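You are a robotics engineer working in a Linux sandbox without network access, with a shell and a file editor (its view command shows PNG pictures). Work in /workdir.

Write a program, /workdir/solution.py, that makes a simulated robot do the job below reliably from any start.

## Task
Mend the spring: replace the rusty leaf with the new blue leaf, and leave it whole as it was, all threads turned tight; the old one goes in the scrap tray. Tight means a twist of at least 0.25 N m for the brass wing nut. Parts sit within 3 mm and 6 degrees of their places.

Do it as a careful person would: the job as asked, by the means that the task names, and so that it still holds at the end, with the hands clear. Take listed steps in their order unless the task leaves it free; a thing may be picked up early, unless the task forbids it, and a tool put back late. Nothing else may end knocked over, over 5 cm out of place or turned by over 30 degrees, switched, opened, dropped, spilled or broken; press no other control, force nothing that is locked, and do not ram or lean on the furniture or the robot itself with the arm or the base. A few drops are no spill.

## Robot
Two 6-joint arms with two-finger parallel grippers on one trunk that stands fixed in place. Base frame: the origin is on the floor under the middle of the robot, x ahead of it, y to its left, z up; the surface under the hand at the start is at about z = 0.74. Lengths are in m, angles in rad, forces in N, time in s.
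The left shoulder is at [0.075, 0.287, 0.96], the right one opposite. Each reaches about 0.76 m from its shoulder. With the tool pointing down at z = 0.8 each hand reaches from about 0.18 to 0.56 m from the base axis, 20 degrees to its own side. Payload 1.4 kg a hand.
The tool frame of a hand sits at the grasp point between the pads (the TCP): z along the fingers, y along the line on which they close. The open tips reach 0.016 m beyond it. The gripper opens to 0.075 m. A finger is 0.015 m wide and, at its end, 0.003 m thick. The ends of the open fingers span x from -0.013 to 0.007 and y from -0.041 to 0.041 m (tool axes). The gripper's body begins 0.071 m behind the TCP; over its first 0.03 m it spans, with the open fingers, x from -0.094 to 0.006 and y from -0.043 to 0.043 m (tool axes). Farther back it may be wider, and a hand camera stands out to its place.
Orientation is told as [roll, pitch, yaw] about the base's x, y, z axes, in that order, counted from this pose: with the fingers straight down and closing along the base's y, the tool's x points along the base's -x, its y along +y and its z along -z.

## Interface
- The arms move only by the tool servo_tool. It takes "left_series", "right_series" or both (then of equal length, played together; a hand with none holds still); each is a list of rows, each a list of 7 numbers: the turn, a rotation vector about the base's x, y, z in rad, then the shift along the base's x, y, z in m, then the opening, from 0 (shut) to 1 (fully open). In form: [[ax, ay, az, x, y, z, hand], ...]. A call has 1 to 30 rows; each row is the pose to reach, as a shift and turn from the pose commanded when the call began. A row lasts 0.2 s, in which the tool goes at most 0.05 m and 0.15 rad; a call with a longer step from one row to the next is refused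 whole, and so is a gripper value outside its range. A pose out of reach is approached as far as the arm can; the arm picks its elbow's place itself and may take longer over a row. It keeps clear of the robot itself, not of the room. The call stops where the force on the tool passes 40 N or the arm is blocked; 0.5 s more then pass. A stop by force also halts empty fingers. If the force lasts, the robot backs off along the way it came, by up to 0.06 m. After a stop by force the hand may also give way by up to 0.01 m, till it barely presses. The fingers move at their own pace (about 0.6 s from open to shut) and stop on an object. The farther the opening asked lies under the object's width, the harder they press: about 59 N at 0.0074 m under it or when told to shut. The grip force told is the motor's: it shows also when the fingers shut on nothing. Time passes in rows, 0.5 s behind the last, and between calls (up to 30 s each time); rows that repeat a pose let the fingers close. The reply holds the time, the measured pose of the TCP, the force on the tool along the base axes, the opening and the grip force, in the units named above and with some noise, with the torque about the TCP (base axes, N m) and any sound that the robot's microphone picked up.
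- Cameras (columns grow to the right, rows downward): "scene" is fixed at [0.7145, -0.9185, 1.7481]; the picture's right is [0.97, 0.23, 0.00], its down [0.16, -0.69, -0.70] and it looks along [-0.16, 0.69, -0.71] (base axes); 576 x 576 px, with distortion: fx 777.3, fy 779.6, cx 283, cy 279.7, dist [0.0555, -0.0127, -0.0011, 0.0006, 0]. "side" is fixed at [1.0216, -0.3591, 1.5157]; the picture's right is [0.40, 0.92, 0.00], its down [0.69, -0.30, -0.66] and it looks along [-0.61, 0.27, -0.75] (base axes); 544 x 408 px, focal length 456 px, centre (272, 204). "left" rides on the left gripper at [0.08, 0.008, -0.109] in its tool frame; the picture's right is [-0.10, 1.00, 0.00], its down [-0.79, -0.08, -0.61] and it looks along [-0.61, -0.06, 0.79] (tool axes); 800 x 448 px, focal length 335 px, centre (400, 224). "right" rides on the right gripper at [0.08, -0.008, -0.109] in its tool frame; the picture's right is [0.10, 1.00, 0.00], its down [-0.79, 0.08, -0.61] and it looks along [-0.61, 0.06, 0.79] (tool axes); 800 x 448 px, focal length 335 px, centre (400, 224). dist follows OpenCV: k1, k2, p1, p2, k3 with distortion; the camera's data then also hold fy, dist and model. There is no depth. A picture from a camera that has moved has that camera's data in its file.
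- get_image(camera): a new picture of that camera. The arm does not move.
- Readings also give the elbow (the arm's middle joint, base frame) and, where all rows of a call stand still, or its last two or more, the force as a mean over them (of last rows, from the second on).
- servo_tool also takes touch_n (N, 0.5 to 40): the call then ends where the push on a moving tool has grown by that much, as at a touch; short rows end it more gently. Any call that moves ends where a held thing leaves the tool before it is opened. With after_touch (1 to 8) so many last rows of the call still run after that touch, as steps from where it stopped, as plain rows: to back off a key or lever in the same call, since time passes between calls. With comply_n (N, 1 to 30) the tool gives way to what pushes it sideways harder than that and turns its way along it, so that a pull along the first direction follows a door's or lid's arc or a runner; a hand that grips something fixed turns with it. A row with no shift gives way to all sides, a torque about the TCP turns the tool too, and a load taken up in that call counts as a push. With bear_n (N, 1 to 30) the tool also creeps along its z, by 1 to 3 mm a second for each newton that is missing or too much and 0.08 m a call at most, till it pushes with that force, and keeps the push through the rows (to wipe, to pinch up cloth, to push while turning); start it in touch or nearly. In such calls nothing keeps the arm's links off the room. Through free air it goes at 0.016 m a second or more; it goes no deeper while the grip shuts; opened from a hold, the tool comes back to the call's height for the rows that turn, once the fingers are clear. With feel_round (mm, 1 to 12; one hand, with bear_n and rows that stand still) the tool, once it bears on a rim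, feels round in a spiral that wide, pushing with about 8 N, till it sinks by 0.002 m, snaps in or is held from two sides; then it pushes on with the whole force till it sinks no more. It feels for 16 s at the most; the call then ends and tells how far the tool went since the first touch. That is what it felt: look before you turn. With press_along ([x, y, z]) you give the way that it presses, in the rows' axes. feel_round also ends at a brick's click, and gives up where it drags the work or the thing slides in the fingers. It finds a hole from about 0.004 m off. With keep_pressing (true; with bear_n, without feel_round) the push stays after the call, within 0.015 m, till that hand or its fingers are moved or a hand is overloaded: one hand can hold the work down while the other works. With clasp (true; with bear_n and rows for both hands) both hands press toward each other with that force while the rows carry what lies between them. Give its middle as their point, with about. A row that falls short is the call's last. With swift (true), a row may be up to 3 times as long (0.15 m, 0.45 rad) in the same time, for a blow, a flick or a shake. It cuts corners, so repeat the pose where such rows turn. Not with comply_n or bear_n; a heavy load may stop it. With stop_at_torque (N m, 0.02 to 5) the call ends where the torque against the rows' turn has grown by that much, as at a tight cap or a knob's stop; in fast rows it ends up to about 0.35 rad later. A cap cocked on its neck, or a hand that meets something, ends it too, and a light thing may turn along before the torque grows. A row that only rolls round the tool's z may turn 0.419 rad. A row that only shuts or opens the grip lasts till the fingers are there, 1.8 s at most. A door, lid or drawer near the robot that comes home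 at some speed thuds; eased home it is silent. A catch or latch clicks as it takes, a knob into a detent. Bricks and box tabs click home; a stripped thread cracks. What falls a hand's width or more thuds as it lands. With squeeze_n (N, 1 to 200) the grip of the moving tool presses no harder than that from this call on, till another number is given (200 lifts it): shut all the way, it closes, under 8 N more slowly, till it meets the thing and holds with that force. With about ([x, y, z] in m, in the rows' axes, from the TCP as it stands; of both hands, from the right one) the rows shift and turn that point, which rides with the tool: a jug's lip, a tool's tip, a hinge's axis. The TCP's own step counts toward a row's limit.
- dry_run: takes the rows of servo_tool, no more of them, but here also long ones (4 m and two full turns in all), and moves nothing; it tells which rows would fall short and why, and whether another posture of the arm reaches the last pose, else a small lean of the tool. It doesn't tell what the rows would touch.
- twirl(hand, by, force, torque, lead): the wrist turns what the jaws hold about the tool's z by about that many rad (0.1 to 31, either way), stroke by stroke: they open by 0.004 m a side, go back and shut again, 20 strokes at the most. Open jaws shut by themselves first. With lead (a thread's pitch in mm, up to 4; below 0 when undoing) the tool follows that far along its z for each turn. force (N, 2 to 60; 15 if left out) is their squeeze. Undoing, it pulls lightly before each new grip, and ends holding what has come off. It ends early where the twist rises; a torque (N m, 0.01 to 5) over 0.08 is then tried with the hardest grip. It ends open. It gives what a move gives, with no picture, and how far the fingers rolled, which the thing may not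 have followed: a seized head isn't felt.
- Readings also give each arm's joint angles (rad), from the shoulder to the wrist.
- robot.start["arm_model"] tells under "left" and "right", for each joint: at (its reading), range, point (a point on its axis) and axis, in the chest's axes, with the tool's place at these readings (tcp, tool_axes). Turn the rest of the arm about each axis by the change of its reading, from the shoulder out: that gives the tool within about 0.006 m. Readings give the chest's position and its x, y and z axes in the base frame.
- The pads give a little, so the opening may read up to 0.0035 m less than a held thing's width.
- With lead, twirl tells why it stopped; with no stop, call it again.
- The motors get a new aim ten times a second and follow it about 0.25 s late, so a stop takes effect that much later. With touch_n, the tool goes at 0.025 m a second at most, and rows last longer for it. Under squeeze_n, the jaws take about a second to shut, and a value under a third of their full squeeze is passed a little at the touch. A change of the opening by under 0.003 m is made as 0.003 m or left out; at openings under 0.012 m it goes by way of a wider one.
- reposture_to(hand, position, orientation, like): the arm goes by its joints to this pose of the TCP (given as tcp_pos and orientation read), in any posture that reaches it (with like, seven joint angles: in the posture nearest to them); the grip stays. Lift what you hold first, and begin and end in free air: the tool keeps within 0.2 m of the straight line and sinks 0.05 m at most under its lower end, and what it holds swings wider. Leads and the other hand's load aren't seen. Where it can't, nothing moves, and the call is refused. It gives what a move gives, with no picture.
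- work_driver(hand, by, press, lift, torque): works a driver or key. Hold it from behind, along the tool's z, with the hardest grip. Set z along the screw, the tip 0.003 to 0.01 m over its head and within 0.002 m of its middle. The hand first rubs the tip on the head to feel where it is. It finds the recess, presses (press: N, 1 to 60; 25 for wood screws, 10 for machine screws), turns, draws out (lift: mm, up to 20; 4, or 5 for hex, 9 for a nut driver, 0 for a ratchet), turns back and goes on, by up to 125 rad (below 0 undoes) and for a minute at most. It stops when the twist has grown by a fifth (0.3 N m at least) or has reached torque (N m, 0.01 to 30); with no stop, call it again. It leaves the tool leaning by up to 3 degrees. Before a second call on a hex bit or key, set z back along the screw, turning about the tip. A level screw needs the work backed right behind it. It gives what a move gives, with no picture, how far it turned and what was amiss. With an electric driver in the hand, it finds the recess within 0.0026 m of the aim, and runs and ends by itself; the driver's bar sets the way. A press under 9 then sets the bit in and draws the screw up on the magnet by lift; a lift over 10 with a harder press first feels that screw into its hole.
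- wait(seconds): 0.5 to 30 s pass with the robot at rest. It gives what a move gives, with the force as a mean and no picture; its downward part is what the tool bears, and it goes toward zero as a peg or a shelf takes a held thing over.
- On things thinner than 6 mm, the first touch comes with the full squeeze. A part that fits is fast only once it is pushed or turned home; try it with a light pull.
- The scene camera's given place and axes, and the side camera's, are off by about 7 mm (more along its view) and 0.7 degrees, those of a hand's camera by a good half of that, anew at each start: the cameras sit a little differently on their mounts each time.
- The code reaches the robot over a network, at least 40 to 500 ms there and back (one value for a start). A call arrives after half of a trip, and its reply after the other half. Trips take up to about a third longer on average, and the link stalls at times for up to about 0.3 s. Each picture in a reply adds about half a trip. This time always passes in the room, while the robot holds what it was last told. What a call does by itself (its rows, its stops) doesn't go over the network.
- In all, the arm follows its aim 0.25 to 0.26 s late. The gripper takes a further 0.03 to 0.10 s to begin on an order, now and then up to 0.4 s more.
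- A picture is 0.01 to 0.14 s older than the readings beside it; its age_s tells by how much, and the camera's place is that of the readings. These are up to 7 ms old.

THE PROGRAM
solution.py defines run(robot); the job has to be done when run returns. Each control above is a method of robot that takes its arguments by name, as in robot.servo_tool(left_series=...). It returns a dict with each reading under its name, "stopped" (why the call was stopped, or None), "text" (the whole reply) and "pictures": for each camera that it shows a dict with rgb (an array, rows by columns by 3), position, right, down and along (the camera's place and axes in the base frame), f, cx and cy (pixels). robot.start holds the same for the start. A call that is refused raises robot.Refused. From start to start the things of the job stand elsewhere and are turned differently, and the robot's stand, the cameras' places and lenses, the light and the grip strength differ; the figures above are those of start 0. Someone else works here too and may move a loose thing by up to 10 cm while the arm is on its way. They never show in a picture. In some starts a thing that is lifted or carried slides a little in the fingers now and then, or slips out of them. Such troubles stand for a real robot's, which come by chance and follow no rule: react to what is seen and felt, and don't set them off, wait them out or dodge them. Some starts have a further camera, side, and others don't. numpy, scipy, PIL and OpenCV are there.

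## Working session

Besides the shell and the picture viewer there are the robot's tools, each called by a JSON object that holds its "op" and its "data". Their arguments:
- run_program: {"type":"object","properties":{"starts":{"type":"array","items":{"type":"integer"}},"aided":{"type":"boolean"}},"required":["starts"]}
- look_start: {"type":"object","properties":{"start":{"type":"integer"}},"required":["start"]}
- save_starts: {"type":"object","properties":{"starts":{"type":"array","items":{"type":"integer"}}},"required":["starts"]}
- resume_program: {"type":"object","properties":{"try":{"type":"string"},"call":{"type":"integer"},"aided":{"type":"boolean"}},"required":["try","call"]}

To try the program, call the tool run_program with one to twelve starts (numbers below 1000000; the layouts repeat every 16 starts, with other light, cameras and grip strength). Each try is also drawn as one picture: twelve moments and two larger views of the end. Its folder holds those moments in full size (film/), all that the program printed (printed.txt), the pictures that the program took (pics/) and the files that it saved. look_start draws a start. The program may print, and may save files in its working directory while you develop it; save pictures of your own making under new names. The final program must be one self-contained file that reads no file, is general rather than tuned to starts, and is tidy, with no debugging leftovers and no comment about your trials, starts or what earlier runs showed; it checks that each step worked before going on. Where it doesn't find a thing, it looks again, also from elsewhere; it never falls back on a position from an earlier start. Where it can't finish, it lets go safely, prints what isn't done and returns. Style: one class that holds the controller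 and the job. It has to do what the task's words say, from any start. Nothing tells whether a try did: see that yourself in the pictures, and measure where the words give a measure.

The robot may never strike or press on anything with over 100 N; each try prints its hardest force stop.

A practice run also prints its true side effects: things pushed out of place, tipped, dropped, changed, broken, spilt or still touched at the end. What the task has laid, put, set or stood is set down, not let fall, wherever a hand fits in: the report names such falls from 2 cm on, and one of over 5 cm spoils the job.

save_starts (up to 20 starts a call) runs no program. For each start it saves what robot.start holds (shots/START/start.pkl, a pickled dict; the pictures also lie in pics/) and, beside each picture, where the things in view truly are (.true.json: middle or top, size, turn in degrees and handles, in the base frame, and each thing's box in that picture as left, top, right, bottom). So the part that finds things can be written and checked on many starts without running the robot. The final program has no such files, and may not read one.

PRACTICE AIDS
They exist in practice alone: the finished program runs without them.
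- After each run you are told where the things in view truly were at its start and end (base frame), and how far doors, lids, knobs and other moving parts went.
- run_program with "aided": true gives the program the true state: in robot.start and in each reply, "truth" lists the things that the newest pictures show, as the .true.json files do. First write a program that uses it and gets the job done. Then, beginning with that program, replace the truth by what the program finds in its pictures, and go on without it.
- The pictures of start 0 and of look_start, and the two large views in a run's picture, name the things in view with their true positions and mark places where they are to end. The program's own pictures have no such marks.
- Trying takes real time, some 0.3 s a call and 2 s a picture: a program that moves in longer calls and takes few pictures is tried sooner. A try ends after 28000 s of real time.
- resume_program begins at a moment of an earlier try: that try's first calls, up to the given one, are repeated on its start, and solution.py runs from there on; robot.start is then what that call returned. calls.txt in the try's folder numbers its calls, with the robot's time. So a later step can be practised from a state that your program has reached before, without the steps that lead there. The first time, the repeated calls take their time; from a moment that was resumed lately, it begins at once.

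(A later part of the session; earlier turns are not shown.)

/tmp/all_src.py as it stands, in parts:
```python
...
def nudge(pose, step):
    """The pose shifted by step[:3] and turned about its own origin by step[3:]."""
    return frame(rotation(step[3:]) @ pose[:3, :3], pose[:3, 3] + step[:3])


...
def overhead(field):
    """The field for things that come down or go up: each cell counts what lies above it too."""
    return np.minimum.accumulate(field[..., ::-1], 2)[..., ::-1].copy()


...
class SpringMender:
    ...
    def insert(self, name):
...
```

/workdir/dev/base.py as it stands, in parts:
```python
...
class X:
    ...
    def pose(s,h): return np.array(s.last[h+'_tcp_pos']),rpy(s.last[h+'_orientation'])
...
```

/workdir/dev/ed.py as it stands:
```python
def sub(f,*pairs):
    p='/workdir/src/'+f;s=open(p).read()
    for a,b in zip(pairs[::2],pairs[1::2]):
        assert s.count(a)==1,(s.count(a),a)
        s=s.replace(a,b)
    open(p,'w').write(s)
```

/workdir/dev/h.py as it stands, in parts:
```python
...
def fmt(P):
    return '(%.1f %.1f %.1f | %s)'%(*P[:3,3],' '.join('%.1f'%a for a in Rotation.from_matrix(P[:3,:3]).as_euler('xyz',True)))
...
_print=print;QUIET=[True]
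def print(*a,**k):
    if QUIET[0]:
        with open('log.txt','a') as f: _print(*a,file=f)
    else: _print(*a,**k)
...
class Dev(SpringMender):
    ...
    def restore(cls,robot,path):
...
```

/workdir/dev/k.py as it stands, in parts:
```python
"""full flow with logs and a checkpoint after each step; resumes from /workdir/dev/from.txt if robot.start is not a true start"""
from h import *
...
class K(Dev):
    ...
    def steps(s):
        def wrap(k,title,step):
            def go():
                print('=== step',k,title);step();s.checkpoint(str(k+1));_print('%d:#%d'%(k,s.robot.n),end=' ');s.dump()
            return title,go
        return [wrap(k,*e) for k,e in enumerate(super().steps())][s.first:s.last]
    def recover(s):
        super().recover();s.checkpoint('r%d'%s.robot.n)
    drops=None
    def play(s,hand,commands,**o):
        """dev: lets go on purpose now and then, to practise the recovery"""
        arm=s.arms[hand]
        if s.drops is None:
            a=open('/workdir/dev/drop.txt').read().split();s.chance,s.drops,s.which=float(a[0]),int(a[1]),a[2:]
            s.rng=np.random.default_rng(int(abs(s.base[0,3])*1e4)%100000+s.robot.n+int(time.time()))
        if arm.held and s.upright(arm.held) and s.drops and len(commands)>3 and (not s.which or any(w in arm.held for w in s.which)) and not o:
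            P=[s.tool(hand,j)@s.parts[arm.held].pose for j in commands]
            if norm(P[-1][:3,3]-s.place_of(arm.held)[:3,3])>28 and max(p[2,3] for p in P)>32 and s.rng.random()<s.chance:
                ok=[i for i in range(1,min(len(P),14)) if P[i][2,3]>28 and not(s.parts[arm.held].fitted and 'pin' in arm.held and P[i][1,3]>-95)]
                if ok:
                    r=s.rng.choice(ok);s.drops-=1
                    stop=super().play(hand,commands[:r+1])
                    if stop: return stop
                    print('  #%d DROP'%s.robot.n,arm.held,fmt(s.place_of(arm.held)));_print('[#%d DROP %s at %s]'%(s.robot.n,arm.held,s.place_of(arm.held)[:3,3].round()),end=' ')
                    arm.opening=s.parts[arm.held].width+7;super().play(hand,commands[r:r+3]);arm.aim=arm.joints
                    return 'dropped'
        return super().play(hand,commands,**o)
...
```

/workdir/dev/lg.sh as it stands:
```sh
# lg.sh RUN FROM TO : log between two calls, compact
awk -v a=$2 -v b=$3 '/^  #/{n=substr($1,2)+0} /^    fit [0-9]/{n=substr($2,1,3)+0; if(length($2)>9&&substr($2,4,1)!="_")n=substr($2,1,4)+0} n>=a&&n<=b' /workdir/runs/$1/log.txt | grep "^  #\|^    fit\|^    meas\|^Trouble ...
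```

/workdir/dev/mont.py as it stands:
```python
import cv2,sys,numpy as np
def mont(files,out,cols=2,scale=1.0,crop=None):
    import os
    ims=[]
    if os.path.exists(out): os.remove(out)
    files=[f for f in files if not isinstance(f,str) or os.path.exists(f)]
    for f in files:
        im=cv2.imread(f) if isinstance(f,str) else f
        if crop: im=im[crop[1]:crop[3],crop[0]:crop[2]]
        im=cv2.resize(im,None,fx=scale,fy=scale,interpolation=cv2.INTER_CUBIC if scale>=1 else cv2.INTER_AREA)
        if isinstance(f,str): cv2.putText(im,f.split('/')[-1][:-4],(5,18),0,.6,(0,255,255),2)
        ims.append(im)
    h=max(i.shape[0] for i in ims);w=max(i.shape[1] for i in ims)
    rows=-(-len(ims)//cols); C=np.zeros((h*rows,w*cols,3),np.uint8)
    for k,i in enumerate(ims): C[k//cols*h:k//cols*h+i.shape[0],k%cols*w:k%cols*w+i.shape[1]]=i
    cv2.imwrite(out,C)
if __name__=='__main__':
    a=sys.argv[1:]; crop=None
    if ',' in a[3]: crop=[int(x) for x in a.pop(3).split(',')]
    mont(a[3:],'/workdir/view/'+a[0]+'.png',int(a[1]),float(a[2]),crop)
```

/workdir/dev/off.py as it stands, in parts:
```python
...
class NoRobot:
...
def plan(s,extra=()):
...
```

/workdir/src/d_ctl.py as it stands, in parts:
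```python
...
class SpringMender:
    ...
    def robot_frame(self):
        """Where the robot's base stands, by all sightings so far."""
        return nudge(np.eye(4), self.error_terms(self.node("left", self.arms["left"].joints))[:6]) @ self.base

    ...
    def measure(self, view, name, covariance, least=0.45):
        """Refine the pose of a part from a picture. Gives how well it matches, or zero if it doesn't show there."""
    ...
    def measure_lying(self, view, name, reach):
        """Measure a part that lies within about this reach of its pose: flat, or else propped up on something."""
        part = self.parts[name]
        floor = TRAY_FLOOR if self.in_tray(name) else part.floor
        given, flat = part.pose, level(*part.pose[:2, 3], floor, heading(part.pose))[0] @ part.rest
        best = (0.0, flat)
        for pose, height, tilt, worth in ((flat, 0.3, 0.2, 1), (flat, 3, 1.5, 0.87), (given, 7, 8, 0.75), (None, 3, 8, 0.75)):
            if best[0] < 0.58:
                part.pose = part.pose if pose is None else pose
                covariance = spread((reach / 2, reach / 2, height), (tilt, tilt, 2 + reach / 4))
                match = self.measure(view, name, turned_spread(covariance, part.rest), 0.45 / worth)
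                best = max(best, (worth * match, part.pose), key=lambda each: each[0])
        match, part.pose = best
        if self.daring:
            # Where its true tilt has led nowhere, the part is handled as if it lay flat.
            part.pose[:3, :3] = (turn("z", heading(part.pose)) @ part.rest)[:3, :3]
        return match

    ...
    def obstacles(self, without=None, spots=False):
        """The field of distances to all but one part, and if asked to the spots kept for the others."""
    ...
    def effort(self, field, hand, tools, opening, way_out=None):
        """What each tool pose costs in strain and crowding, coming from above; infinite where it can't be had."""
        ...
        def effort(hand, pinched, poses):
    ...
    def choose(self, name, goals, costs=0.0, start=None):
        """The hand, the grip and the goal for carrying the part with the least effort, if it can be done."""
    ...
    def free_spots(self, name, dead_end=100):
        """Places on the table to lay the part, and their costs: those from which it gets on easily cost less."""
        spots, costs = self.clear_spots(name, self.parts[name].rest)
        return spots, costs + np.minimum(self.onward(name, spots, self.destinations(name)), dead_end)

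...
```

```bash
cd /workdir; sh dev/lg.sh 049_start312 240 410 120 | grep -v "^fit\|^meas blue leaf 0.00" | awk 'BEGIN{p=""} /^#[0-9]* [lr] ->/{k=$4$5; if(k==p){next}; p=k} {print}' | cut -c1-105 | head -130
```

```text
#241 l -> (6 -18 190) off [-2.6 1.2 -0.7] F [ 2 0 -0] w 59.8 
meas blue leaf 0.58 (7.6 -61.8 17.3 | 0.2 -0.0 -2.6) 
meas blue leaf 0.85 (7.2 -61.0 -0.3 | 180.0 -0.1 -1.9) 
#243 l -> (-17 -153 165) off [-0.2 -1.4 -1.7] F [-1 1 0] w 59.8 
meas blue leaf 0.38 (4.5 -71.3 17.4 | 0.0 0.0 0.9) 
meas blue leaf 0.82 (7.1 -62.2 -0.2 | -179.9 0.1 -1.8) 
#245 l -> (-212 41 259) off [0.6 0.9 1.3] F [ 1 -1 -2] w 59.8 
#246 r -> (80 -68 90) off [-0.8 -0.7 1.3] F [ 0 -2 1] w 45.1 
meas blue leaf 0.91 (8.7 -62.4 -0.0 | -180.0 -0.3 -2.7) 
#248 r -> (81 -69 45) off [-0.4 -1.1 -1.5] F [-1 -3 2] w 45.1 
meas blue leaf 0.73 (10.4 -62.2 -0.4 | 179.7 -0.1 -2.5) 
#250 r -> (83 -69 40) off [-0.2 2.5 0.6] F [-1 1 -0] w 45.1 
#254 open right 0 -> 0.0 f 41
Trouble: the blue leaf is not well between the fingers
#257 r -> (79 -79 25) off [-0.7 0.7 1.0] F [-1 -4 2] w 0.0 
#258 open right 45 -> 44.9 f 0
#259 r -> (79 -76 60) off [0.7 -2.9 -3.8] F [ 0 0 -2] w 44.9 
=== step 7 put on the blue leaf
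#260 r -> (294 -488 260) off [-1.2 1.1 -1.3] F [ 1 2 -0] w 44.9 
#261 l -> (10 -72 190) off [0.4 0.5 -1.1] F [-3 0 -1] w 59.8 
meas blue leaf 0.86 (5.8 -57.7 -0.2 | 180.0 0.0 0.0) 
#263 l -> (-19 -149 165) off [0.9 -1.2 1.7] F [-0 0 2] w 59.8 
meas blue leaf 0.91 (5.8 -58.6 0.0 | 180.0 0.0 0.1) 
#265 l -> (69 -62 91) off [-1.0 -1.0 -2.6] F [-1 -0 0] w 44.9 
meas blue leaf 0.94 (3.8 -58.3 0.1 | 180.0 -0.1 0.2) 
#267 l -> (67 -62 46) off [0.5 -0.8 -0.5] F [ 0 -0 2] w 44.9 
meas blue leaf 0.76 (4.3 -59.6 0.3 | -180.0 0.2 0.2) 
#269 l -> (68 -63 41) off [3.2 0.6 0.9] F [-2 0 1] w 44.9 
#281 open left 0 -> 0.0 f 44
Trouble: the blue leaf is not well between the fingers
#284 l -> (72 -78 26) off [0.6 -1.3 0.3] F [-1 -1 10] w 0.0 
#285 open left 45 -> 44.5 f 0
#286 l -> (74 -83 57) off [-1.8 -1.2 -5.2] F [-0 -0 -2] w 44.7 
=== step 7 put on the blue leaf
#287 l -> (4 -73 190) off [-0.3 -0.3 -4.7] F [3 0 0] w 59.7 
meas blue leaf 0.49 (7.7 -56.8 4.8 | 2.7 0.3 -0.0) 
meas blue leaf 0.50 (7.9 -56.3 1.8 | 8.3 -0.9 -0.3) 
meas blue leaf 0.56 (7.7 -57.4 2.3 | 17.4 11.5 2.9) 
meas blue leaf 0.88 (7.6 -57.8 -0.2 | 180.0 0.0 0.1) 
#289 l -> (-17 -150 165) off [0.1 0.4 -1.4] F [-0 0 1] w 59.7 
meas blue leaf 0.93 (7.8 -58.8 0.0 | 180.0 0.0 0.2) 
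#291 l -> (75 -60 92) off [-1.0 -0.9 -5.1] F [-5 -1 0] w 44.7 
meas blue leaf 0.90 (7.0 -58.1 -0.1 | -180.0 0.2 0.1) 
#293 l -> (74 -59 46) off [1.5 -1.6 0.2] F [-0 -1 1] w 44.7 
meas blue leaf 0.88 (6.4 -58.5 0.0 | 180.0 0.2 0.2) 
#295 l -> (74 -60 42) off [1.3 0.2 1.6] F [ 3 -2 4] w 44.5 
Trouble: something is in the left hand's way
#300 l -> (75 -59 76) off [-1.4 -0.2 -6.1] F [ 1 -1 -2] w 44.7 
=== step 7 put on the blue leaf
#301 l -> (-210 39 260) off [0.3 0.2 -1.2] F [2 3 1] w 44.7 
#302 r -> (74 -62 92) off [-3.6 -1.3 2.2] F [1 1 1] w 44.9 
meas blue leaf 0.85 (7.0 -58.5 0.0 | -180.0 0.0 0.2) 
meas blue leaf 0.70 (6.7 -59.6 0.0 | -180.0 -0.1 0.2) 
#306 r -> (74 -63 42) off [1.1 1.2 0.3] F [-1 0 0] w 44.9 
#310 open right 0 -> 35.0 f 59
#311 r -> (18 -55 29) off [6.3 -10.4 -1.7] F [ 2 -7 -2] w 34.7 
#315 r -> (18 -54 25) off [0.3 -0.7 2.2] F [ 1 -3 0] w 34.7 
#316 r -> (18 -55 25) off [0.7 -0.1 2.1] F [ 0 -3 1] w 34.7 
#317 r -> (18 -54 25) off [1.0 -0.5 2.1] F [ 1 -2 1] w 34.7 
#319 r -> (18 -55 25) off [-0.1 -0.0 2.0] F [1 2 4] w 34.7 
#320 r -> (18 -54 25) off [-0.2 -0.4 2.0] F [ 1 -7 2] w 34.7 
#321 r -> (19 -55 25) off [0.4 0.5 2.3] F [-0 4 -1] w 34.7 
#322 r -> (17 -55 25) off [0.5 0.5 2.1] F [ 1 -1 0] w 34.7 
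#323 r -> (18 -54 25) off [-0.1 -0.8 2.1] F [ 1 -4 0] w 34.7 
#324 r -> (18 -55 20) off [0.3 -0.5 6.3] F [ 1 -2 5] w 34.7 
#326 open right 45 -> 44.7 f 0
#327 r -> (18 -53 61) off [0.2 -0.5 -4.1] F [ 2 1 -2] w 44.7 
meas blue leaf 0.68 (-40.7 -25.9 0.3 | -180.0 -0.1 -20.0) 
#329 r -> (293 -491 262) off [2.7 0.8 -0.6] F [4 3 2] w 44.7 
#330 l -> (59 -62 92) off [0.1 -0.9 -2.1] F [1 0 2] w 44.7 
meas blue leaf 0.92 (-41.2 -27.5 0.1 | 180.0 0.0 -20.0) 
#332 l -> (59 -64 46) off [0.3 -0.4 -1.1] F [-0 1 1] w 44.7 
meas blue leaf 0.88 (-41.2 -28.6 0.1 | 180.0 0.1 -19.4) 
#336 open left 0 -> 34.8 f 59
#337 l -> (-54 -46 29) off [4.5 -3.1 -2.2] F [ 4 -1 -4] w 34.8 
#340 l -> (-52 -47 22) off [0.1 0.0 0.1] F [ 0 -2 4] w 34.8 
#341 open left 45 -> 44.9 f 0
#342 l -> (-53 -47 58) off [-1.6 1.6 -1.0] F [-0 1 -2] w 44.9 
meas blue leaf 0.80 (-117.3 34.1 -0.1 | 180.0 0.1 -50.7) 
#345 l -> (-160 86 92) off [-2.5 0.3 -2.1] F [ 1 2 -2] w 44.9 
meas blue leaf 0.84 (-118.7 37.1 0.7 | -180.0 0.6 -50.5) 
#347 l -> (-162 89 47) off [-1.7 -0.7 -3.0] F [ 1 -1 2] w 44.9 
meas blue leaf 0.86 (-118.8 37.0 1.0 | -180.0 0.6 -50.6) 
#351 open left 0 -> 34.7 f 59
#352 l -> (-243 127 29) off [-5.9 -3.8 -1.3] F [-2 -1 -3] w 34.7 
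#354 l -> (-243 126 25) off [-0.9 1.6 0.4] F [-0 4 -2] w 34.7 
#355 l -> (-243 127 20) off [-0.5 -0.1 1.0] F [-0 -1 1] w 34.7 
#356 l -> (-243 126 21) off [0.1 -0.0 0.0] F [-1 1 1] w 34.7 
#357 open left 45 -> 44.7 f 0
meas blue leaf 0.79 (-176.0 115.0 -0.1 | -180.0 -0.4 -10.1) 
#361 l -> (-73 97 89) off [1.4 -0.7 0.5] F [-2 -2 -0] w 52.7 
meas blue leaf 0.97 (-176.5 115.4 0.0 | -180.0 0.0 -10.2) 
#363 l -> (-74 97 43) off [0.1 -1.0 1.3] F [0 1 2] w 52.7 
meas blue leaf 0.92 (-176.7 115.4 0.2 | 180.0 0.2 -10.2) 
#366 open left 0 -> 34.7 f 59
#370 l -> (-287 135 19) off [-3.6 0.6 -2.0] F [-0 0 2] w 34.8 
#373 l -> (-290 135 17) off [-0.4 0.1 -0.0] F [ 0 2 -2] w 34.8 
#374 open left 53 -> 52.9 f 0
#375 l -> (-289 132 53) off [3.0 -0.1 1.5] F [ 1 -0 -2] w 52.9 
#376 l -> (-177 115 190) off [1.5 -0.8 -1.2] F [ 0 -1 -2] w 59.8 
meas blue leaf 0.88 (-174.5 117.4 18.0 | 0.1 -0.1 169.5) 
meas blue leaf 0.50 (-174.1 120.2 0.0 | -179.9 0.0 -10.6) 
meas blue leaf 0.55 (-173.5 121.8 -4.9 | -175.1 -2.8 -11.3) 
meas blue leaf 0.72 (-173.4 124.9 -7.1 | -156.2 -0.6 -10.7) 
meas blue leaf 0.80 (-173.2 124.8 -3.9 | -141.5 -0.1 -10.6) 
#378 l -> (-174 22 165) off [-1.0 -1.6 0.8] F [0 0 2] w 59.8 
meas blue leaf 0.92 (-173.8 116.1 17.8 | -0.1 -0.1 170.0) 
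#380 l -> (-171 116 94) off [-0.7 0.7 1.4] F [-0 -1 1] w 52.9 
meas blue leaf 0.95 (-173.6 117.0 17.5 | -0.0 0.1 169.7) 
#382 l -> (-171 117 48) off [1.3 0.5 -1.0] F [-0 -0 1] w 52.9 
meas blue leaf 0.87 (-233.6 136.4 17.7 | -0.0 0.3 169.8) 
meas blue leaf 0.72 (-235.1 136.4 8.0 | 178.7 7.8 -10.4) 
#385 l -> (-236 137 94) off [-2.0 1.8 1.1] F [ 1 1 -1] w 52.9 
meas blue leaf 0.86 (-233.8 136.0 17.4 | -0.0 0.1 169.7) 
#387 l -> (-236 136 48) off [0.6 -0.5 -0.9] F [0 0 2] w 52.9 
meas blue leaf 0.84 (-233.4 136.2 17.5 | -0.0 -0.1 169.5) 
#389 l -> (-236 137 24) off [0.3 0.2 -0.9] F [-0 -0 2] w 52.9 
#390 open left 0 -> 34.8 f 59
#391 l -> (-235 136 58) off [0.1 -0.8 -0.7] F [-1 0 -7] w 34.8 
#393 l -> (2 -55 134) off [3.2 0.1 1.4] F [-1 0 -3] w 34.8 
meas blue leaf 0.91 (3.7 -54.4 130.4 | -0.5 -1.1 -0.2) in hand (1.7 -0.1 5.0 | 179.0 0.2 179.9)
#395 l -> (2 -0 124) off [-0.6 0.2 -0.1] F [-4 -2 -5] w 34.8 
meas blue leaf 0.94 (-0.3 0.4 118.7 | 0.8 0.1 -0.2) in hand (1.4 -0.1 5.3 | 179.9 -0.1 -180.0)
#397 l -> (1 0 120) off [2.7 0.4 0.3] F [-1 -0 -5] w 34.8 
#401 l -> (2 -0 118) off [1.6 0.9 1.4] F [-1 -2 -1] w 34.8 
#402 l -> (1 0 118) off [2.3 0.3 1.5] F [1 1 0] w 34.8 
#403 l -> (2 0 118) off [1.2 -0.0 1.4] F [ 1 0 -0] w 34.8 
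#404 l -> (1 -1 118) off [2.6 0.2 1.7] F [ 5 1 -0] w 34.8 
#405 l -> (1 1 118) off [1.7 -0.4 1.7] F [-0 -1 -2] w 34.8 
#406 l -> (2 -0 118) off [1.2 -0.6 1.6] F [-2 1 -2] w 34.8 
```

```bash
cd /workdir; echo "s.forget('short leaf');s.find('short leaf')" > dev/pre.txt
```

```text
(no output)
```

{"op": "resume_program", "data": {"try": "046_start413", "call": 269}}

```text
start 413: the program ran to its end; ended at 1372 s after 379 calls; force stops 1, the hardest at 40 N; side effects: none; picture: runs/050_start413/film.png
truly, at the start (base frame, m): long black leaf middle [0.47, 0.046, 0.804], turned -45.0 degrees; blue leaf middle [0.24, 0.139, 0.749], turned -52.0 degrees; short black leaf middle [0.47, 0.046, 0.826], turned -45.0 degrees; red clip pin middle [0.389, 0.118, 0.824], turned -45.0 degrees; red clip pin middle [0.542, -0.035, 0.824], turned -45.0 degrees; brass wing nut middle [0.47, 0.046, 0.844], turned -45.0 degrees; rusty leaf middle [0.47, 0.046, 0.815], turned -45.0 degrees; scrap top [0.566, -0.24, 0.744], turned -45.0 degrees; leaflet middle [0.565, 0.268, 0.873], turned -25.0 degrees; scrap tray middle [0.566, -0.24, 0.752], turned -45.0 degrees
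truly, at the end (base frame, m): long black leaf middle [0.47, 0.046, 0.804], turned -45.0 degrees; blue leaf middle [0.416, -0.008, 0.757], turned -47.0 degrees; short black leaf middle [0.516, 0.135, 0.746], turned -30.0 degrees; red clip pin middle [0.342, -0.132, 0.747], turned -135.0 degrees; red clip pin middle [0.431, -0.222, 0.747], turned -121.0 degrees; brass wing nut middle [0.339, -0.061, 0.752], turned -59.0 degrees; rusty leaf middle [0.47, 0.047, 0.815], turned -45.0 degrees; scrap top [0.564, -0.242, 0.744], turned -44.0 degrees; leaflet middle [0.565, 0.268, 0.873], turned -25.0 degrees; scrap tray middle [0.564, -0.242, 0.752], turned -44.0 degrees
[#384 the blue leaf doesn't sit in its place] [#398 the fingers have caught the leaf below too] [#411 the fingers have caught the leaf below too] [#453 the blue leaf doesn't sit in its place] [#487 the blue leaf doesn't sit in its place] [#529 the blue leaf doesn't sit in its place] [#541 stopped in row 5 (left hand): the held thing left the tool; the commanded pose is now the ] [#561 the blue leaf is not where it was] [#586 the blue leaf is not where it was] [#609 the blue leaf is not where it was] [#633 the blue leaf is not where it was] [#645 the blue leaf is not where it was] t=1372 real=521
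```

```bash
cd /workdir; sh dev/lg.sh 050_start413 269 385 120 | grep -v "^fit\|leaf 0.00" | awk 'BEGIN{p=""} /^#[0-9]* [lr] ->/{k=$4$5; if(k==p){next}; p=k} {print}' | cut -c1-105 | head -90; head -5 runs/050_start413/calls.txt | cut -c1-150
```

```text
#270 r -> (-18 -39 165) off [0.8 0.3 -1.5] F [ 1 4 -1] w 59.8 
meas short leaf 0.73 (-0.4 -0.4 68.5 | 3.7 -1.4 -1.3) 
=== step 7 put on the blue leaf
#272 r -> (154 -419 261) off [1.4 -1.2 2.1] F [1 3 0] w 59.8 
#273 l -> (-178 -134 95) off [-4.0 -1.7 -33.6] F [-1 0 4] w 53.4 
meas blue leaf 0.89 (-176.1 -136.4 17.2 | -0.0 -0.0 152.5) 
#284 l -> (-180 -134 49) off [2.9 -1.1 -15.8] F [0 0 2] w 53.4 
meas blue leaf 0.88 (-176.1 -136.2 16.7 | -0.1 0.1 152.5) 
#302 open left 0 -> 34.8 f 59
#303 l -> (-179 -135 60) off [-8.8 1.1 -2.7] F [-0 -0 -7] w 34.8 
#304 l -> (-3 -55 137) off [-20.8 -1.6 19.7] F [-2 -0 -6] w 34.8 
meas blue leaf 0.91 (1.1 -54.2 139.1 | 0.0 1.1 179.8) in hand (0.9 0.1 9.1 | 180.0 25.3 -0.1)
#315 l -> (-3 -0 128) off [-2.8 -0.2 7.4] F [-4 -1 -6] w 34.8 
meas blue leaf 0.84 (-0.7 0.6 119.3 | 0.2 -0.3 180.0) in hand (1.0 0.2 8.8 | -179.8 25.4 -0.2)
#323 l -> (-3 0 122) off [-1.1 0.5 1.7] F [-1 0 -5] w 34.8 
#324 l -> (-3 -1 122) off [-1.0 0.6 1.6] F [-4 -1 -6] w 34.8 
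#325 l -> (-3 -0 122) off [0.5 -0.6 1.8] F [-1 1 -5] w 34.8 
#326 l -> (-2 0 122) off [-1.4 0.3 1.1] F [-4 -1 -4] w 34.8 
#327 l -> (-3 -1 121) off [-0.2 0.1 -1.2] F [ 4 2 -5] w 34.8 
#328 l -> (-3 1 119) off [-0.2 0.6 0.5] F [ 3 0 -4] w 34.8 
#329 l -> (-2 -1 118) off [-0.9 -0.2 1.8] F [-3 -1 -5] w 34.8 
#330 l -> (-4 -1 118) off [0.4 0.3 1.4] F [ 4 0 -6] w 34.8 
#331 l -> (-4 -0 119) off [-0.1 0.2 0.1] F [-2 -1 -6] w 34.8 
meas blue leaf 0.88 (-0.6 0.4 110.1 | -0.0 -0.0 180.0) in hand (1.3 0.1 9.1 | -179.8 25.3 -0.2)
#333 l -> (0 -0 126) off [-5.1 -0.2 0.1] F [-5 -1 -6] w 34.8 
meas blue leaf 0.71 (-0.8 -0.9 118.5 | -1.6 -0.3 179.8) in hand (3.2 -0.2 6.0 | 178.6 25.5 -0.1)
#338 l -> (0 0 121) off [-1.8 -0.6 1.6] F [-4 -1 -4] w 34.8 
#350 l -> (0 1 121) off [0.6 0.2 1.7] F [ 2 0 -2] w 34.8 
#351 l -> (1 -0 121) off [0.6 -0.1 1.5] F [-2 -0 -3] w 34.8 
#352 l -> (-0 0 121) off [1.1 0.9 1.5] F [-1 -2 -4] w 34.8 
#353 l -> (1 1 121) off [0.2 -0.4 1.8] F [ 2 1 -3] w 34.8 
#354 l -> (0 -0 121) off [1.3 -0.3 1.7] F [ 3 1 -1] w 34.8 
#355 l -> (-0 1 121) off [1.0 0.3 1.7] F [4 1 0] w 34.8 
#356 l -> (1 1 123) off [0.0 -0.0 0.3] F [ 0 0 -4] w 34.8 
meas blue leaf 0.79 (0.5 1.5 115.3 | 2.0 0.8 -179.9) in hand (3.8 0.3 6.9 | -179.4 24.9 -0.2)
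#358 l -> (-2 -0 128) off [-2.9 0.3 -1.4] F [ 3 1 -7] w 34.8 
meas blue leaf 0.74 (0.7 -0.6 120.1 | -0.5 -0.7 179.7) in hand (1.5 -0.3 8.8 | -179.8 25.4 0.1)
#362 l -> (-2 0 125) off [-1.1 0.1 0.5] F [ 5 1 -6] w 34.8 
#366 l -> (-2 1 121) off [-0.1 -0.3 1.1] F [-4 -1 -4] w 34.8 
#367 l -> (-2 -0 120) off [-1.0 0.2 0.8] F [-2 -1 -5] w 34.8 
#368 l -> (-3 0 120) off [0.5 -0.1 0.5] F [ 1 -0 -4] w 34.8 
#369 l -> (-2 1 119) off [-0.1 -0.0 1.2] F [-5 -1 -6] w 34.8 
#370 l -> (-3 -1 118) off [1.0 0.2 0.9] F [ 1 0 -3] w 34.8 
#371 l -> (-3 1 118) off [-0.7 -0.2 -1.6] F [-5 -2 -5] w 34.8 
meas blue leaf 0.86 (-2.3 1.3 107.4 | 0.9 0.0 -179.9) in hand (2.7 0.2 8.7 | -179.1 25.1 -0.2)
#374 l -> (-2 0 110) off [0.2 -0.4 3.1] F [-5 -1 -4] w 34.8 
#378 l -> (-3 0 100) off [0.8 0.2 5.8] F [3 1 3] w 34.8 
#379 l -> (-2 1 100) off [-0.1 0.0 5.8] F [-3 -1 2] w 34.8 
#380 l -> (-2 0 91) off [1.2 -0.6 13.6] F [-5 -1 8] w 34.8 
#381 l -> (-1 -0 104) off [-0.0 -0.2 0.9] F [-6 -1 1] w 34.8 
#382 open left 53 -> 52.8 f 0
#383 l -> (-0 -1 137) off [1.0 1.3 0.3] F [-4 -1 -2] w 52.8 
meas blue leaf 0.47 (0.1 -0.8 89.5 | -0.5 1.6 179.7) 
Trouble: the blue leaf doesn't sit in its place
1 8.1 s servo_tool
2 14.1 s servo_tool
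3 14.2 s get_image
4 19.0 s servo_tool
5 19.1 s get_image
```

```bash
cd /workdir; wc -l runs/046_start413/calls.txt; sed -n '190,196p;209,214p;265,271p' runs/050_start413/calls.txt | tr '\n' ';'; echo; sed -n '190,196p;209,214p;265,271p' runs/046_start413/calls.txt | tr '\n' ';'; python3 dev/mont.py a 2 0.55 runs/050_start413/ov_271_right.jpg runs/050_start413/ov_314_left.jpg
```

```text
269 runs/046_start413/calls.txt
190 453.8 s servo_tool;191 455.0 s servo_tool;192 456.6 s servo_tool;193 456.7 s get_image;194 460.1 s servo_tool;195 460.2 s get_image;196 462.8 s servo_tool;209 484.9 s servo_tool;210 486.9 s servo_tool;211 488.3 s servo_tool;212 491.2 s servo_tool;213 492.9 s wait;214 494.2 s servo_tool;265 598.0 s servo_tool;266 599.4 s servo_tool;267 600.6 s servo_tool;268 602.2 s servo_tool;269 602.3 s get_image;270 606.7 s servo_tool;271 606.8 s get_image;
190 453.8 s servo_tool;191 455.0 s servo_tool;192 456.6 s servo_tool;193 456.7 s get_image;194 460.1 s servo_tool;195 460.2 s get_image;196 462.8 s servo_tool;209 484.9 s servo_tool;210 486.9 s servo_tool;211 488.3 s servo_tool;212 490.3 s servo_tool;213 491.9 s wait;214 493.3 s servo_tool;265 597.7 s servo_tool;266 599.1 s servo_tool;267 600.1 s servo_tool;268 601.7 s servo_tool;269 601.8 s get_image;
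```

View /workdir/view/a.png

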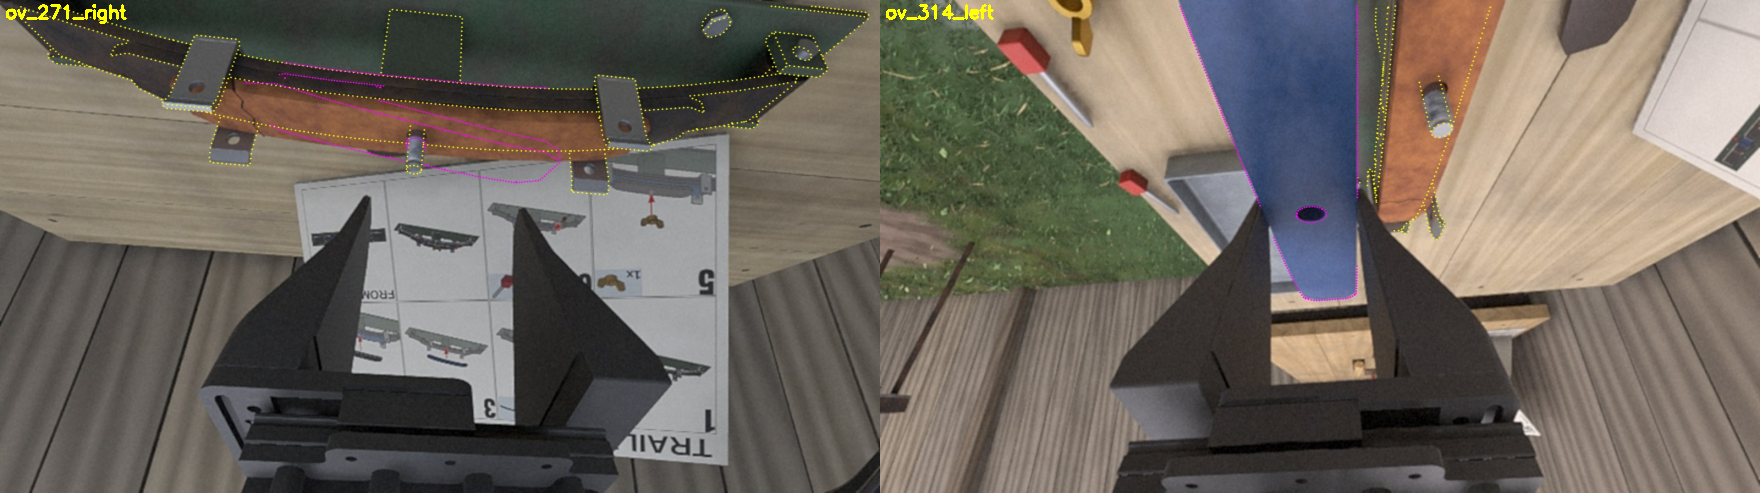

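```bash
cd /workdir; python3 - <<'P'
import sys;sys.path.insert(0,'/workdir/dev')
from ed import sub
sub('d_ctl.py','''        part = self.parts[name]
        part.pose = nudge(part.home, np.clip(gap(part.home, part.pose), *part.freedom))
        return any(self.measure(view, name, covariance) for covariance in part.play)
''','''        """Measure a part that is on the spring, where it can't sit lower than its home. Tells whether it is there."""
        part = self.parts[name]
        likely = nudge(part.home, np.clip(gap(part.home, part.pose), *part.freedom))
        for covariance in part.play:
            part.pose = likely
            if self.measure(view, name, covariance) and part.pose[2, 3] > part.home[2, 3] - 5:
                return True
        return False
''')
s=open('/workdir/dev/k.py').read()
s=s.replace("    drops=None\n","""    drops=None
    flip=()
    def stack(s,name):
        s.fake=name if name in s.flip else None
        super().stack(name)
    fake=None
    def upright(s,name): return name!=s.fake and super().upright(name)
    def turn_over(s,name):
        _print('[#%d turn %s]'%(s.robot.n,name),end=' ')
        super().turn_over(name);s.fake=None;s.flip=[n for n in s.flip if n!=name]
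""",1)
open('/workdir/dev/k.py','w').write(s)
P
echo "s.flip=['short leaf','blue leaf'];s.last=9" > dev/pre.txt; python3 -c "
import sys;sys.path.insert(0,'dev')
import k"
```

```text
(no output)
```

{"op": "run_program", "data": {"starts": [512,513,514,515,518,523]}}

```text
start 512: the program ran to its end; ended at 1080 s after 486 calls; force stops 0; side effects: none; picture: runs/051_start512/film.png
truly, at the start (base frame, m): long black leaf middle [0.47, 0.046, 0.804], turned -45.0 degrees; blue leaf middle [0.281, 0.096, 0.749], turned -50.0 degrees; short black leaf middle [0.47, 0.046, 0.826], turned -45.0 degrees; red clip pin middle [0.389, 0.118, 0.824], turned -45.0 degrees; red clip pin middle [0.542, -0.035, 0.824], turned -45.0 degrees; brass wing nut middle [0.47, 0.046, 0.844], turned -45.0 degrees; rusty leaf middle [0.47, 0.046, 0.815], turned -45.0 degrees; scrap top [0.566, -0.24, 0.744], turned -45.0 degrees; scrap tray middle [0.566, -0.24, 0.752], turned -45.0 degrees
truly, at the end (base frame, m): long black leaf middle [0.47, 0.046, 0.804], turned -45.0 degrees; blue leaf middle [0.469, 0.046, 0.815], turned 135.0 degrees; short black leaf middle [0.47, 0.046, 0.826], turned -45.0 degrees; red clip pin middle [0.432, -0.021, 0.747], turned -122.0 degrees; red clip pin middle [0.442, -0.075, 0.747], turned -90.0 degrees; brass wing nut middle [0.429, 0.228, 0.752], turned 12.0 degrees; rusty leaf middle [0.559, -0.234, 0.753], turned -41.0 degrees; scrap top [0.566, -0.24, 0.744], turned -45.0 degrees; leaflet middle [0.69, 0.267, 0.873], turned -39.0 degrees; scrap tray middle [0.566, -0.24, 0.752], turned -45.0 degrees
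0:#13 1:#13 2:#29 3:#45 4:#189 5:#210 6:#259 [#267 stopped in row 6 (left hand): the held thing left the tool; the commanded pose is now the ] [#315 turn blue leaf] [#334 turn blue leaf] 7:#390 [#390 turn short leaf] [#407 turn short leaf] 8:#486 t=1079 real=881

start 513: the program ran to its end; ended at 785 s after 392 calls; force stops 0; side effects: none; picture: runs/051_start513/film.png
truly, at the start (base frame, m): long black leaf middle [0.435, 0.223, 0.804], turned -45.0 degrees; blue leaf middle [0.24, 0.177, 0.749], turned -36.0 degrees; short black leaf middle [0.435, 0.223, 0.826], turned -45.0 degrees; red clip pin middle [0.354, 0.294, 0.824], turned -45.0 degrees; red clip pin middle [0.507, 0.142, 0.824], turned -45.0 degrees; brass wing nut middle [0.435, 0.223, 0.844], turned -45.0 degrees; rusty leaf middle [0.435, 0.223, 0.815], turned -45.0 degrees; scrap top [0.53, -0.064, 0.744], turned -45.0 degrees; scrap tray middle [0.53, -0.064, 0.752], turned -45.0 degrees; leaflet middle [0.594, 0.416, 0.873], turned -63.0 degrees
truly, at the end (base frame, m): long black leaf middle [0.435, 0.223, 0.804], turned -45.0 degrees; blue leaf middle [0.434, 0.223, 0.815], turned -45.0 degrees; short black leaf middle [0.434, 0.223, 0.826], turned -45.0 degrees; red clip pin middle [0.392, 0.435, 0.747], turned -46.0 degrees; red clip pin middle [0.366, -0.014, 0.747], turned -135.0 degrees; brass wing nut middle [0.39, 0.099, 0.752], turned -60.0 degrees; rusty leaf middle [0.518, -0.051, 0.753], turned -45.0 degrees; scrap top [0.53, -0.064, 0.744], turned -45.0 degrees; leaflet middle [0.594, 0.416, 0.873], turned -63.0 degrees; scrap tray middle [0.53, -0.064, 0.752], turned -45.0 degrees
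0:#13 1:#27 2:#43 3:#59 4:#188 [#194 the fingers have caught the leaf below too] 5:#219 6:#238 [#256 turn blue leaf] [#276 turn blue leaf] 7:#327 [#327 turn short leaf] [#344 turn short leaf] 8:#392 t=785 real=660

start 514: the program ran to its end; ended at 939 s after 492 calls; force stops 0; side effects: none; picture: runs/051_start514/film.png
truly, at the start (base frame, m): long black leaf middle [0.399, 0.188, 0.804], turned -45.0 degrees; blue leaf middle [0.267, 0.146, 0.749], turned -37.0 degrees; short black leaf middle [0.399, 0.188, 0.826], turned -45.0 degrees; red clip pin middle [0.318, 0.259, 0.824], turned -45.0 degrees; red clip pin middle [0.471, 0.107, 0.824], turned -45.0 degrees; brass wing nut middle [0.399, 0.188, 0.844], turned -45.0 degrees; rusty leaf middle [0.399, 0.188, 0.815], turned -45.0 degrees; scrap top [0.495, -0.099, 0.744], turned -45.0 degrees; leaflet middle [0.5, 0.343, 0.873], turned -56.0 degrees; scrap tray middle [0.495, -0.099, 0.752], turned -45.0 degrees
truly, at the end (base frame, m): long black leaf middle [0.399, 0.188, 0.804], turned -45.0 degrees; blue leaf middle [0.399, 0.187, 0.815], turned -45.0 degrees; short black leaf middle [0.4, 0.187, 0.83], turned 135.0 degrees; red clip pin middle [0.347, 0.346, 0.747], turned -149.0 degrees; red clip pin middle [0.596, -0.029, 0.747], turned -45.0 degrees; brass wing nut middle [0.243, 0.444, 0.752], turned -30.0 degrees; rusty leaf middle [0.483, -0.091, 0.753], turned -45.0 degrees; scrap top [0.495, -0.099, 0.744], turned -45.0 degrees; leaflet middle [0.511, 0.356, 0.873], turned -61.0 degrees; scrap tray middle [0.495, -0.099, 0.752], turned -45.0 degrees
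0:#13 1:#27 2:#42 3:#59 4:#191 5:#209 6:#230 [#250 turn blue leaf] [#268 turn blue leaf] 7:#350 [#372 turn short leaf] 8:#492 t=939 real=815

start 515: the program ran to its end; ended at 795 s after 368 calls; force stops 0; side effects: none; picture: runs/051_start515/film.png
truly, at the start (base frame, m): long black leaf middle [0.47, 0.258, 0.804], turned -45.0 degrees; blue leaf middle [0.209, 0.439, 0.749], turned -51.0 degrees; short black leaf middle [0.47, 0.258, 0.826], turned -45.0 degrees; red clip pin middle [0.389, 0.33, 0.824], turned -45.0 degrees; red clip pin middle [0.542, 0.177, 0.824], turned -45.0 degrees; brass wing nut middle [0.47, 0.258, 0.844], turned -45.0 degrees; rusty leaf middle [0.47, 0.258, 0.815], turned -45.0 degrees; scrap top [0.566, -0.028, 0.744], turned -45.0 degrees; scrap tray middle [0.566, -0.028, 0.752], turned -45.0 degrees; leaflet middle [0.561, 0.487, 0.873], turned -66.0 degrees
truly, at the end (base frame, m): long black leaf middle [0.47, 0.258, 0.804], turned -45.0 degrees; blue leaf middle [0.47, 0.258, 0.815], turned -45.0 degrees; short black leaf middle [0.471, 0.257, 0.826], turned -45.0 degrees; red clip pin middle [0.275, 0.259, 0.747], turned -162.0 degrees; red clip pin middle [0.399, 0.095, 0.747], turned -91.0 degrees; brass wing nut middle [0.349, 0.159, 0.752], turned -60.0 degrees; rusty leaf middle [0.554, -0.018, 0.753], turned -45.0 degrees; scrap top [0.566, -0.028, 0.744], turned -45.0 degrees; leaflet middle [0.561, 0.487, 0.873], turned -66.0 degrees; scrap tray middle [0.566, -0.028, 0.752], turned -45.0 degrees
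0:#13 1:#13 2:#28 3:#43 4:#166 5:#183 6:#203 [#223 turn blue leaf] [#242 turn blue leaf] 7:#292 [#292 turn short leaf] 8:#368 t=794 real=673

start 518: the program ran to its end; ended at 627 s after 261 calls; force stops 0; side effects: none; picture: runs/051_start518/film.png
truly, at the start (base frame, m): long black leaf middle [0.47, 0.046, 0.804], turned -45.0 degrees; blue leaf middle [0.255, 0.145, 0.749], turned -39.0 degrees; short black leaf middle [0.47, 0.046, 0.826], turned -45.0 degrees; red clip pin middle [0.389, 0.118, 0.824], turned -45.0 degrees; red clip pin middle [0.542, -0.035, 0.824], turned -45.0 degrees; brass wing nut middle [0.47, 0.046, 0.844], turned -45.0 degrees; rusty leaf middle [0.47, 0.046, 0.815], turned -45.0 degrees; scrap top [0.566, -0.24, 0.744], turned -45.0 degrees; scrap tray middle [0.566, -0.24, 0.752], turned -45.0 degrees
truly, at the end (base frame, m): long black leaf middle [0.47, 0.046, 0.804], turned -45.0 degrees; blue leaf middle [0.261, 0.089, 0.749], turned -69.0 degrees; short black leaf middle [0.394, -0.011, 0.746], turned -46.0 degrees; red clip pin middle [0.387, -0.091, 0.747], turned -135.0 degrees; red clip pin middle [0.7, -0.178, 0.747], turned -89.0 degrees; brass wing nut middle [0.418, 0.231, 0.752], turned -15.0 degrees; rusty leaf middle [0.47, 0.046, 0.815], turned -45.0 degrees; scrap top [0.566, -0.24, 0.744], turned -45.0 degrees; scrap tray middle [0.566, -0.24, 0.752], turned -45.0 degrees
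0:#13 1:#28 2:#45 3:#60 4:#199 5:#219 [#219 no hand can get at the rusty leaf] [#223 no hand can get at the rusty leaf] [#227 no hand can get at the rusty leaf] [#230 no hand can get at the rusty leaf] [#233 no hand can get at the rusty leaf] [#236 no hand can get at the rusty leaf] [#240 no hand can get at the rusty leaf] [#245 no hand can get at the rusty leaf] [#248 no hand can get at the rusty leaf] [#251 no hand can get at the rusty leaf] [#255 no hand can get at the rusty leaf] [#258 no hand can get at the rusty leaf] t=627 real=526

start 523: the program ran to its end; ended at 903 s after 410 calls; force stops 0; side effects: none; picture: runs/051_start523/film.png
truly, at the start (base frame, m): long black leaf middle [0.4, 0.258, 0.804], turned -45.0 degrees; blue leaf middle [0.169, 0.404, 0.749], turned -62.0 degrees; short black leaf middle [0.4, 0.258, 0.826], turned -45.0 degrees; red clip pin middle [0.318, 0.33, 0.824], turned -45.0 degrees; red clip pin middle [0.471, 0.177, 0.824], turned -45.0 degrees; brass wing nut middle [0.4, 0.258, 0.844], turned -45.0 degrees; rusty leaf middle [0.4, 0.258, 0.815], turned -45.0 degrees; scrap top [0.422, 0.081, 0.744], turned -43.0 degrees; leaflet middle [0.491, 0.47, 0.873], turned -65.0 degrees; scrap tray middle [0.422, 0.081, 0.752], turned -43.0 degrees
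truly, at the end (base frame, m): long black leaf middle [0.4, 0.258, 0.804], turned -45.0 degrees; blue leaf middle [0.4, 0.258, 0.815], turned -45.0 degrees; short black leaf middle [0.399, 0.258, 0.826], turned -45.0 degrees; red clip pin middle [0.346, 0.033, 0.747], turned -119.0 degrees; red clip pin middle [0.406, -0.038, 0.747], turned -135.0 degrees; brass wing nut middle [0.153, 0.504, 0.752], turned 135.0 degrees; rusty leaf middle [0.409, 0.091, 0.753], turned -46.0 degrees; scrap top [0.422, 0.081, 0.744], turned -42.0 degrees; scrap tray middle [0.422, 0.081, 0.752], turned -42.0 degrees; leaflet middle [0.491, 0.47, 0.873], turned -65.0 degrees
0:#13 1:#30 2:#46 3:#64 4:#189 5:#207 6:#230 [#249 turn blue leaf] [#269 turn blue leaf] 7:#319 [#339 turn short leaf] [#356 turn short leaf] 8:#410 t=902 real=713
```

```bash
cd /workdir; sh dev/lg.sh 051_start518 199 228 130 | grep -v "^fit" | head -50; cat > /tmp/t3.py <<'P'
import sys;sys.path.insert(0,'/workdir/dev')
from off import *
ims=[]
for c in ('2','5','6'):
    s=Dev.restore(NoRobot(),'/workdir/runs/051_start518/cp_%s.pkl'%c);ims.append(plan(s))
    name='rusty leaf';part=s.parts[name]
    print(c,fmt(part.pose),part.spot is not None and fmt(part.spot),fmt(s.robot_frame()))
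    if c=='6':
        field=overhead(s.obstacles(name))
        for h in HANDS: print(h,[float(s.effort(field,h,part.pose[None]@g,53,part.way_out)[0].round(1)) for c,g in part.grips])
        sp,co=s.free_spots(name,np.inf);print(len(sp),np.isfinite(co).sum(),s.choose(name,sp,co))
cv2.imwrite('/workdir/view/a.png',np.hstack(ims))
P
python3 /tmp/t3.py
```

```text
meas nut 0.82 (-168.1 94.4 -0.2 | -0.1 0.1 29.7) 
=== step 5 take off the short leaf
#200 l -> (-4 0 127) off [-1.0 -1.0 1.5] F [-0 0 1] w 53.0 
meas short leaf 0.76 (0.6 0.1 92.3 | -0.4 0.3 0.1) 
#202 l -> (-4 0 104) off [-0.9 0.9 1.5] F [-1 -1 1] w 53.0 
#203 l -> (-4 0 104) off [-0.6 0.2 -2.3] F [-3 -1 0] w 53.0 
#204 l -> (-4 0 104) off [0.8 -0.2 -0.2] F [-1 -0 -0] w 53.0 
#205 open left 0 -> 34.8 f 57
#206 l -> (-3 0 126) off [-0.2 -0.3 -3.6] F [-2 -0 -6] w 34.8 
#207 l -> (-3 0 139) off [-1.9 -0.0 -3.3] F [-0 0 -5] w 34.8 
#208 l -> (-18 -96 47) off [-1.9 -1.7 0.2] F [ 0 1 -2] w 34.8 
meas short leaf 0.84 (-19.8 -99.4 37.8 | -0.4 0.6 1.0) in hand (2.1 -0.0 10.6 | -179.5 -24.6 179.9)
#210 l -> (-17 -96 42) off [0.3 -0.7 1.6] F [-3 0 -2] w 34.8 
#211 l -> (-17 -96 38) off [0.8 1.1 1.0] F [-1 -0 -2] w 34.8 
#212 l -> (-17 -96 33) off [0.8 0.4 1.7] F [-0 -1 -2] w 34.8 
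#213 l -> (-16 -96 29) off [-0.5 0.1 0.5] F [ 0 -0 -2] w 34.8 
#214 l -> (-17 -96 25) off [-2.1 -0.2 -0.6] F [-3 0 -2] w 34.8 
#215 l -> (-17 -96 20) off [-0.9 -0.4 2.9] F [-2 -1 4] w 34.8 
#216 l -> (-17 -96 23) off [0.1 -0.2 0.3] F [-4 1 2] w 34.8 
#217 open left 53 -> 52.8 f 0
#218 l -> (-17 -96 58) off [-0.4 0.8 -2.2] F [ 2 -1 -2] w 52.8 
meas short leaf 0.92 (-14.3 -96.7 11.7 | -0.1 -0.1 -0.1) 
=== step 6 put the rusty leaf in the tray
Trouble: no hand can get at the rusty leaf
#221 l -> (-19 -97 91) off [0.7 -0.3 -0.9] F [-1 1 -2] w 52.8 
=== step 6 put the rusty leaf in the tray
#222 l -> (-48 -82 165) off [0.5 -0.3 0.6] F [2 0 0] w 59.8 
meas rusty leaf 0.93 (-0.5 -0.8 84.0 | -0.2 -0.3 -0.6) 
Trouble: no hand can get at the rusty leaf
=== step 6 put the rusty leaf in the tray
#225 l -> (-358 96 259) off [-0.1 0.9 0.9] F [3 2 1] w 59.8 
#226 r -> (-1 -96 165) off [-0.1 1.0 2.3] F [ 0 -1 1] w 59.7 
meas rusty leaf 0.89 (0.4 -0.9 84.0 | -0.1 0.3 0.4) 
Trouble: no hand can get at the rusty leaf
=== step 6 put the rusty leaf in the tray
2 (0.0 0.0 84.0 | 0.0 0.0 0.0) (-28.0 -216.0 17.4 | 0.0 0.0 0.0) (-283.1 -355.1 -741.9 | -0.3 -0.5 45.2)
5 (0.0 0.0 84.0 | 0.0 0.0 0.0) (-28.0 -216.0 17.4 | 0.0 0.0 0.0) (-285.5 -352.6 -741.6 | -0.2 -0.6 45.0)
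6 (0.0 0.0 84.0 | 0.0 0.0 0.0) (-28.0 -216.0 17.4 | 0.0 0.0 0.0) (-288.0 -354.6 -741.6 | -0.2 -0.4 45.0)
left [inf, 2.7, 1.5, 0.9, 0.8, 0.8, 0.8, inf, inf, inf, inf, inf, inf, inf]
right [inf, inf, inf, inf, inf, inf, inf, inf, inf, inf, inf, inf, inf, inf]
3000 0 None
```

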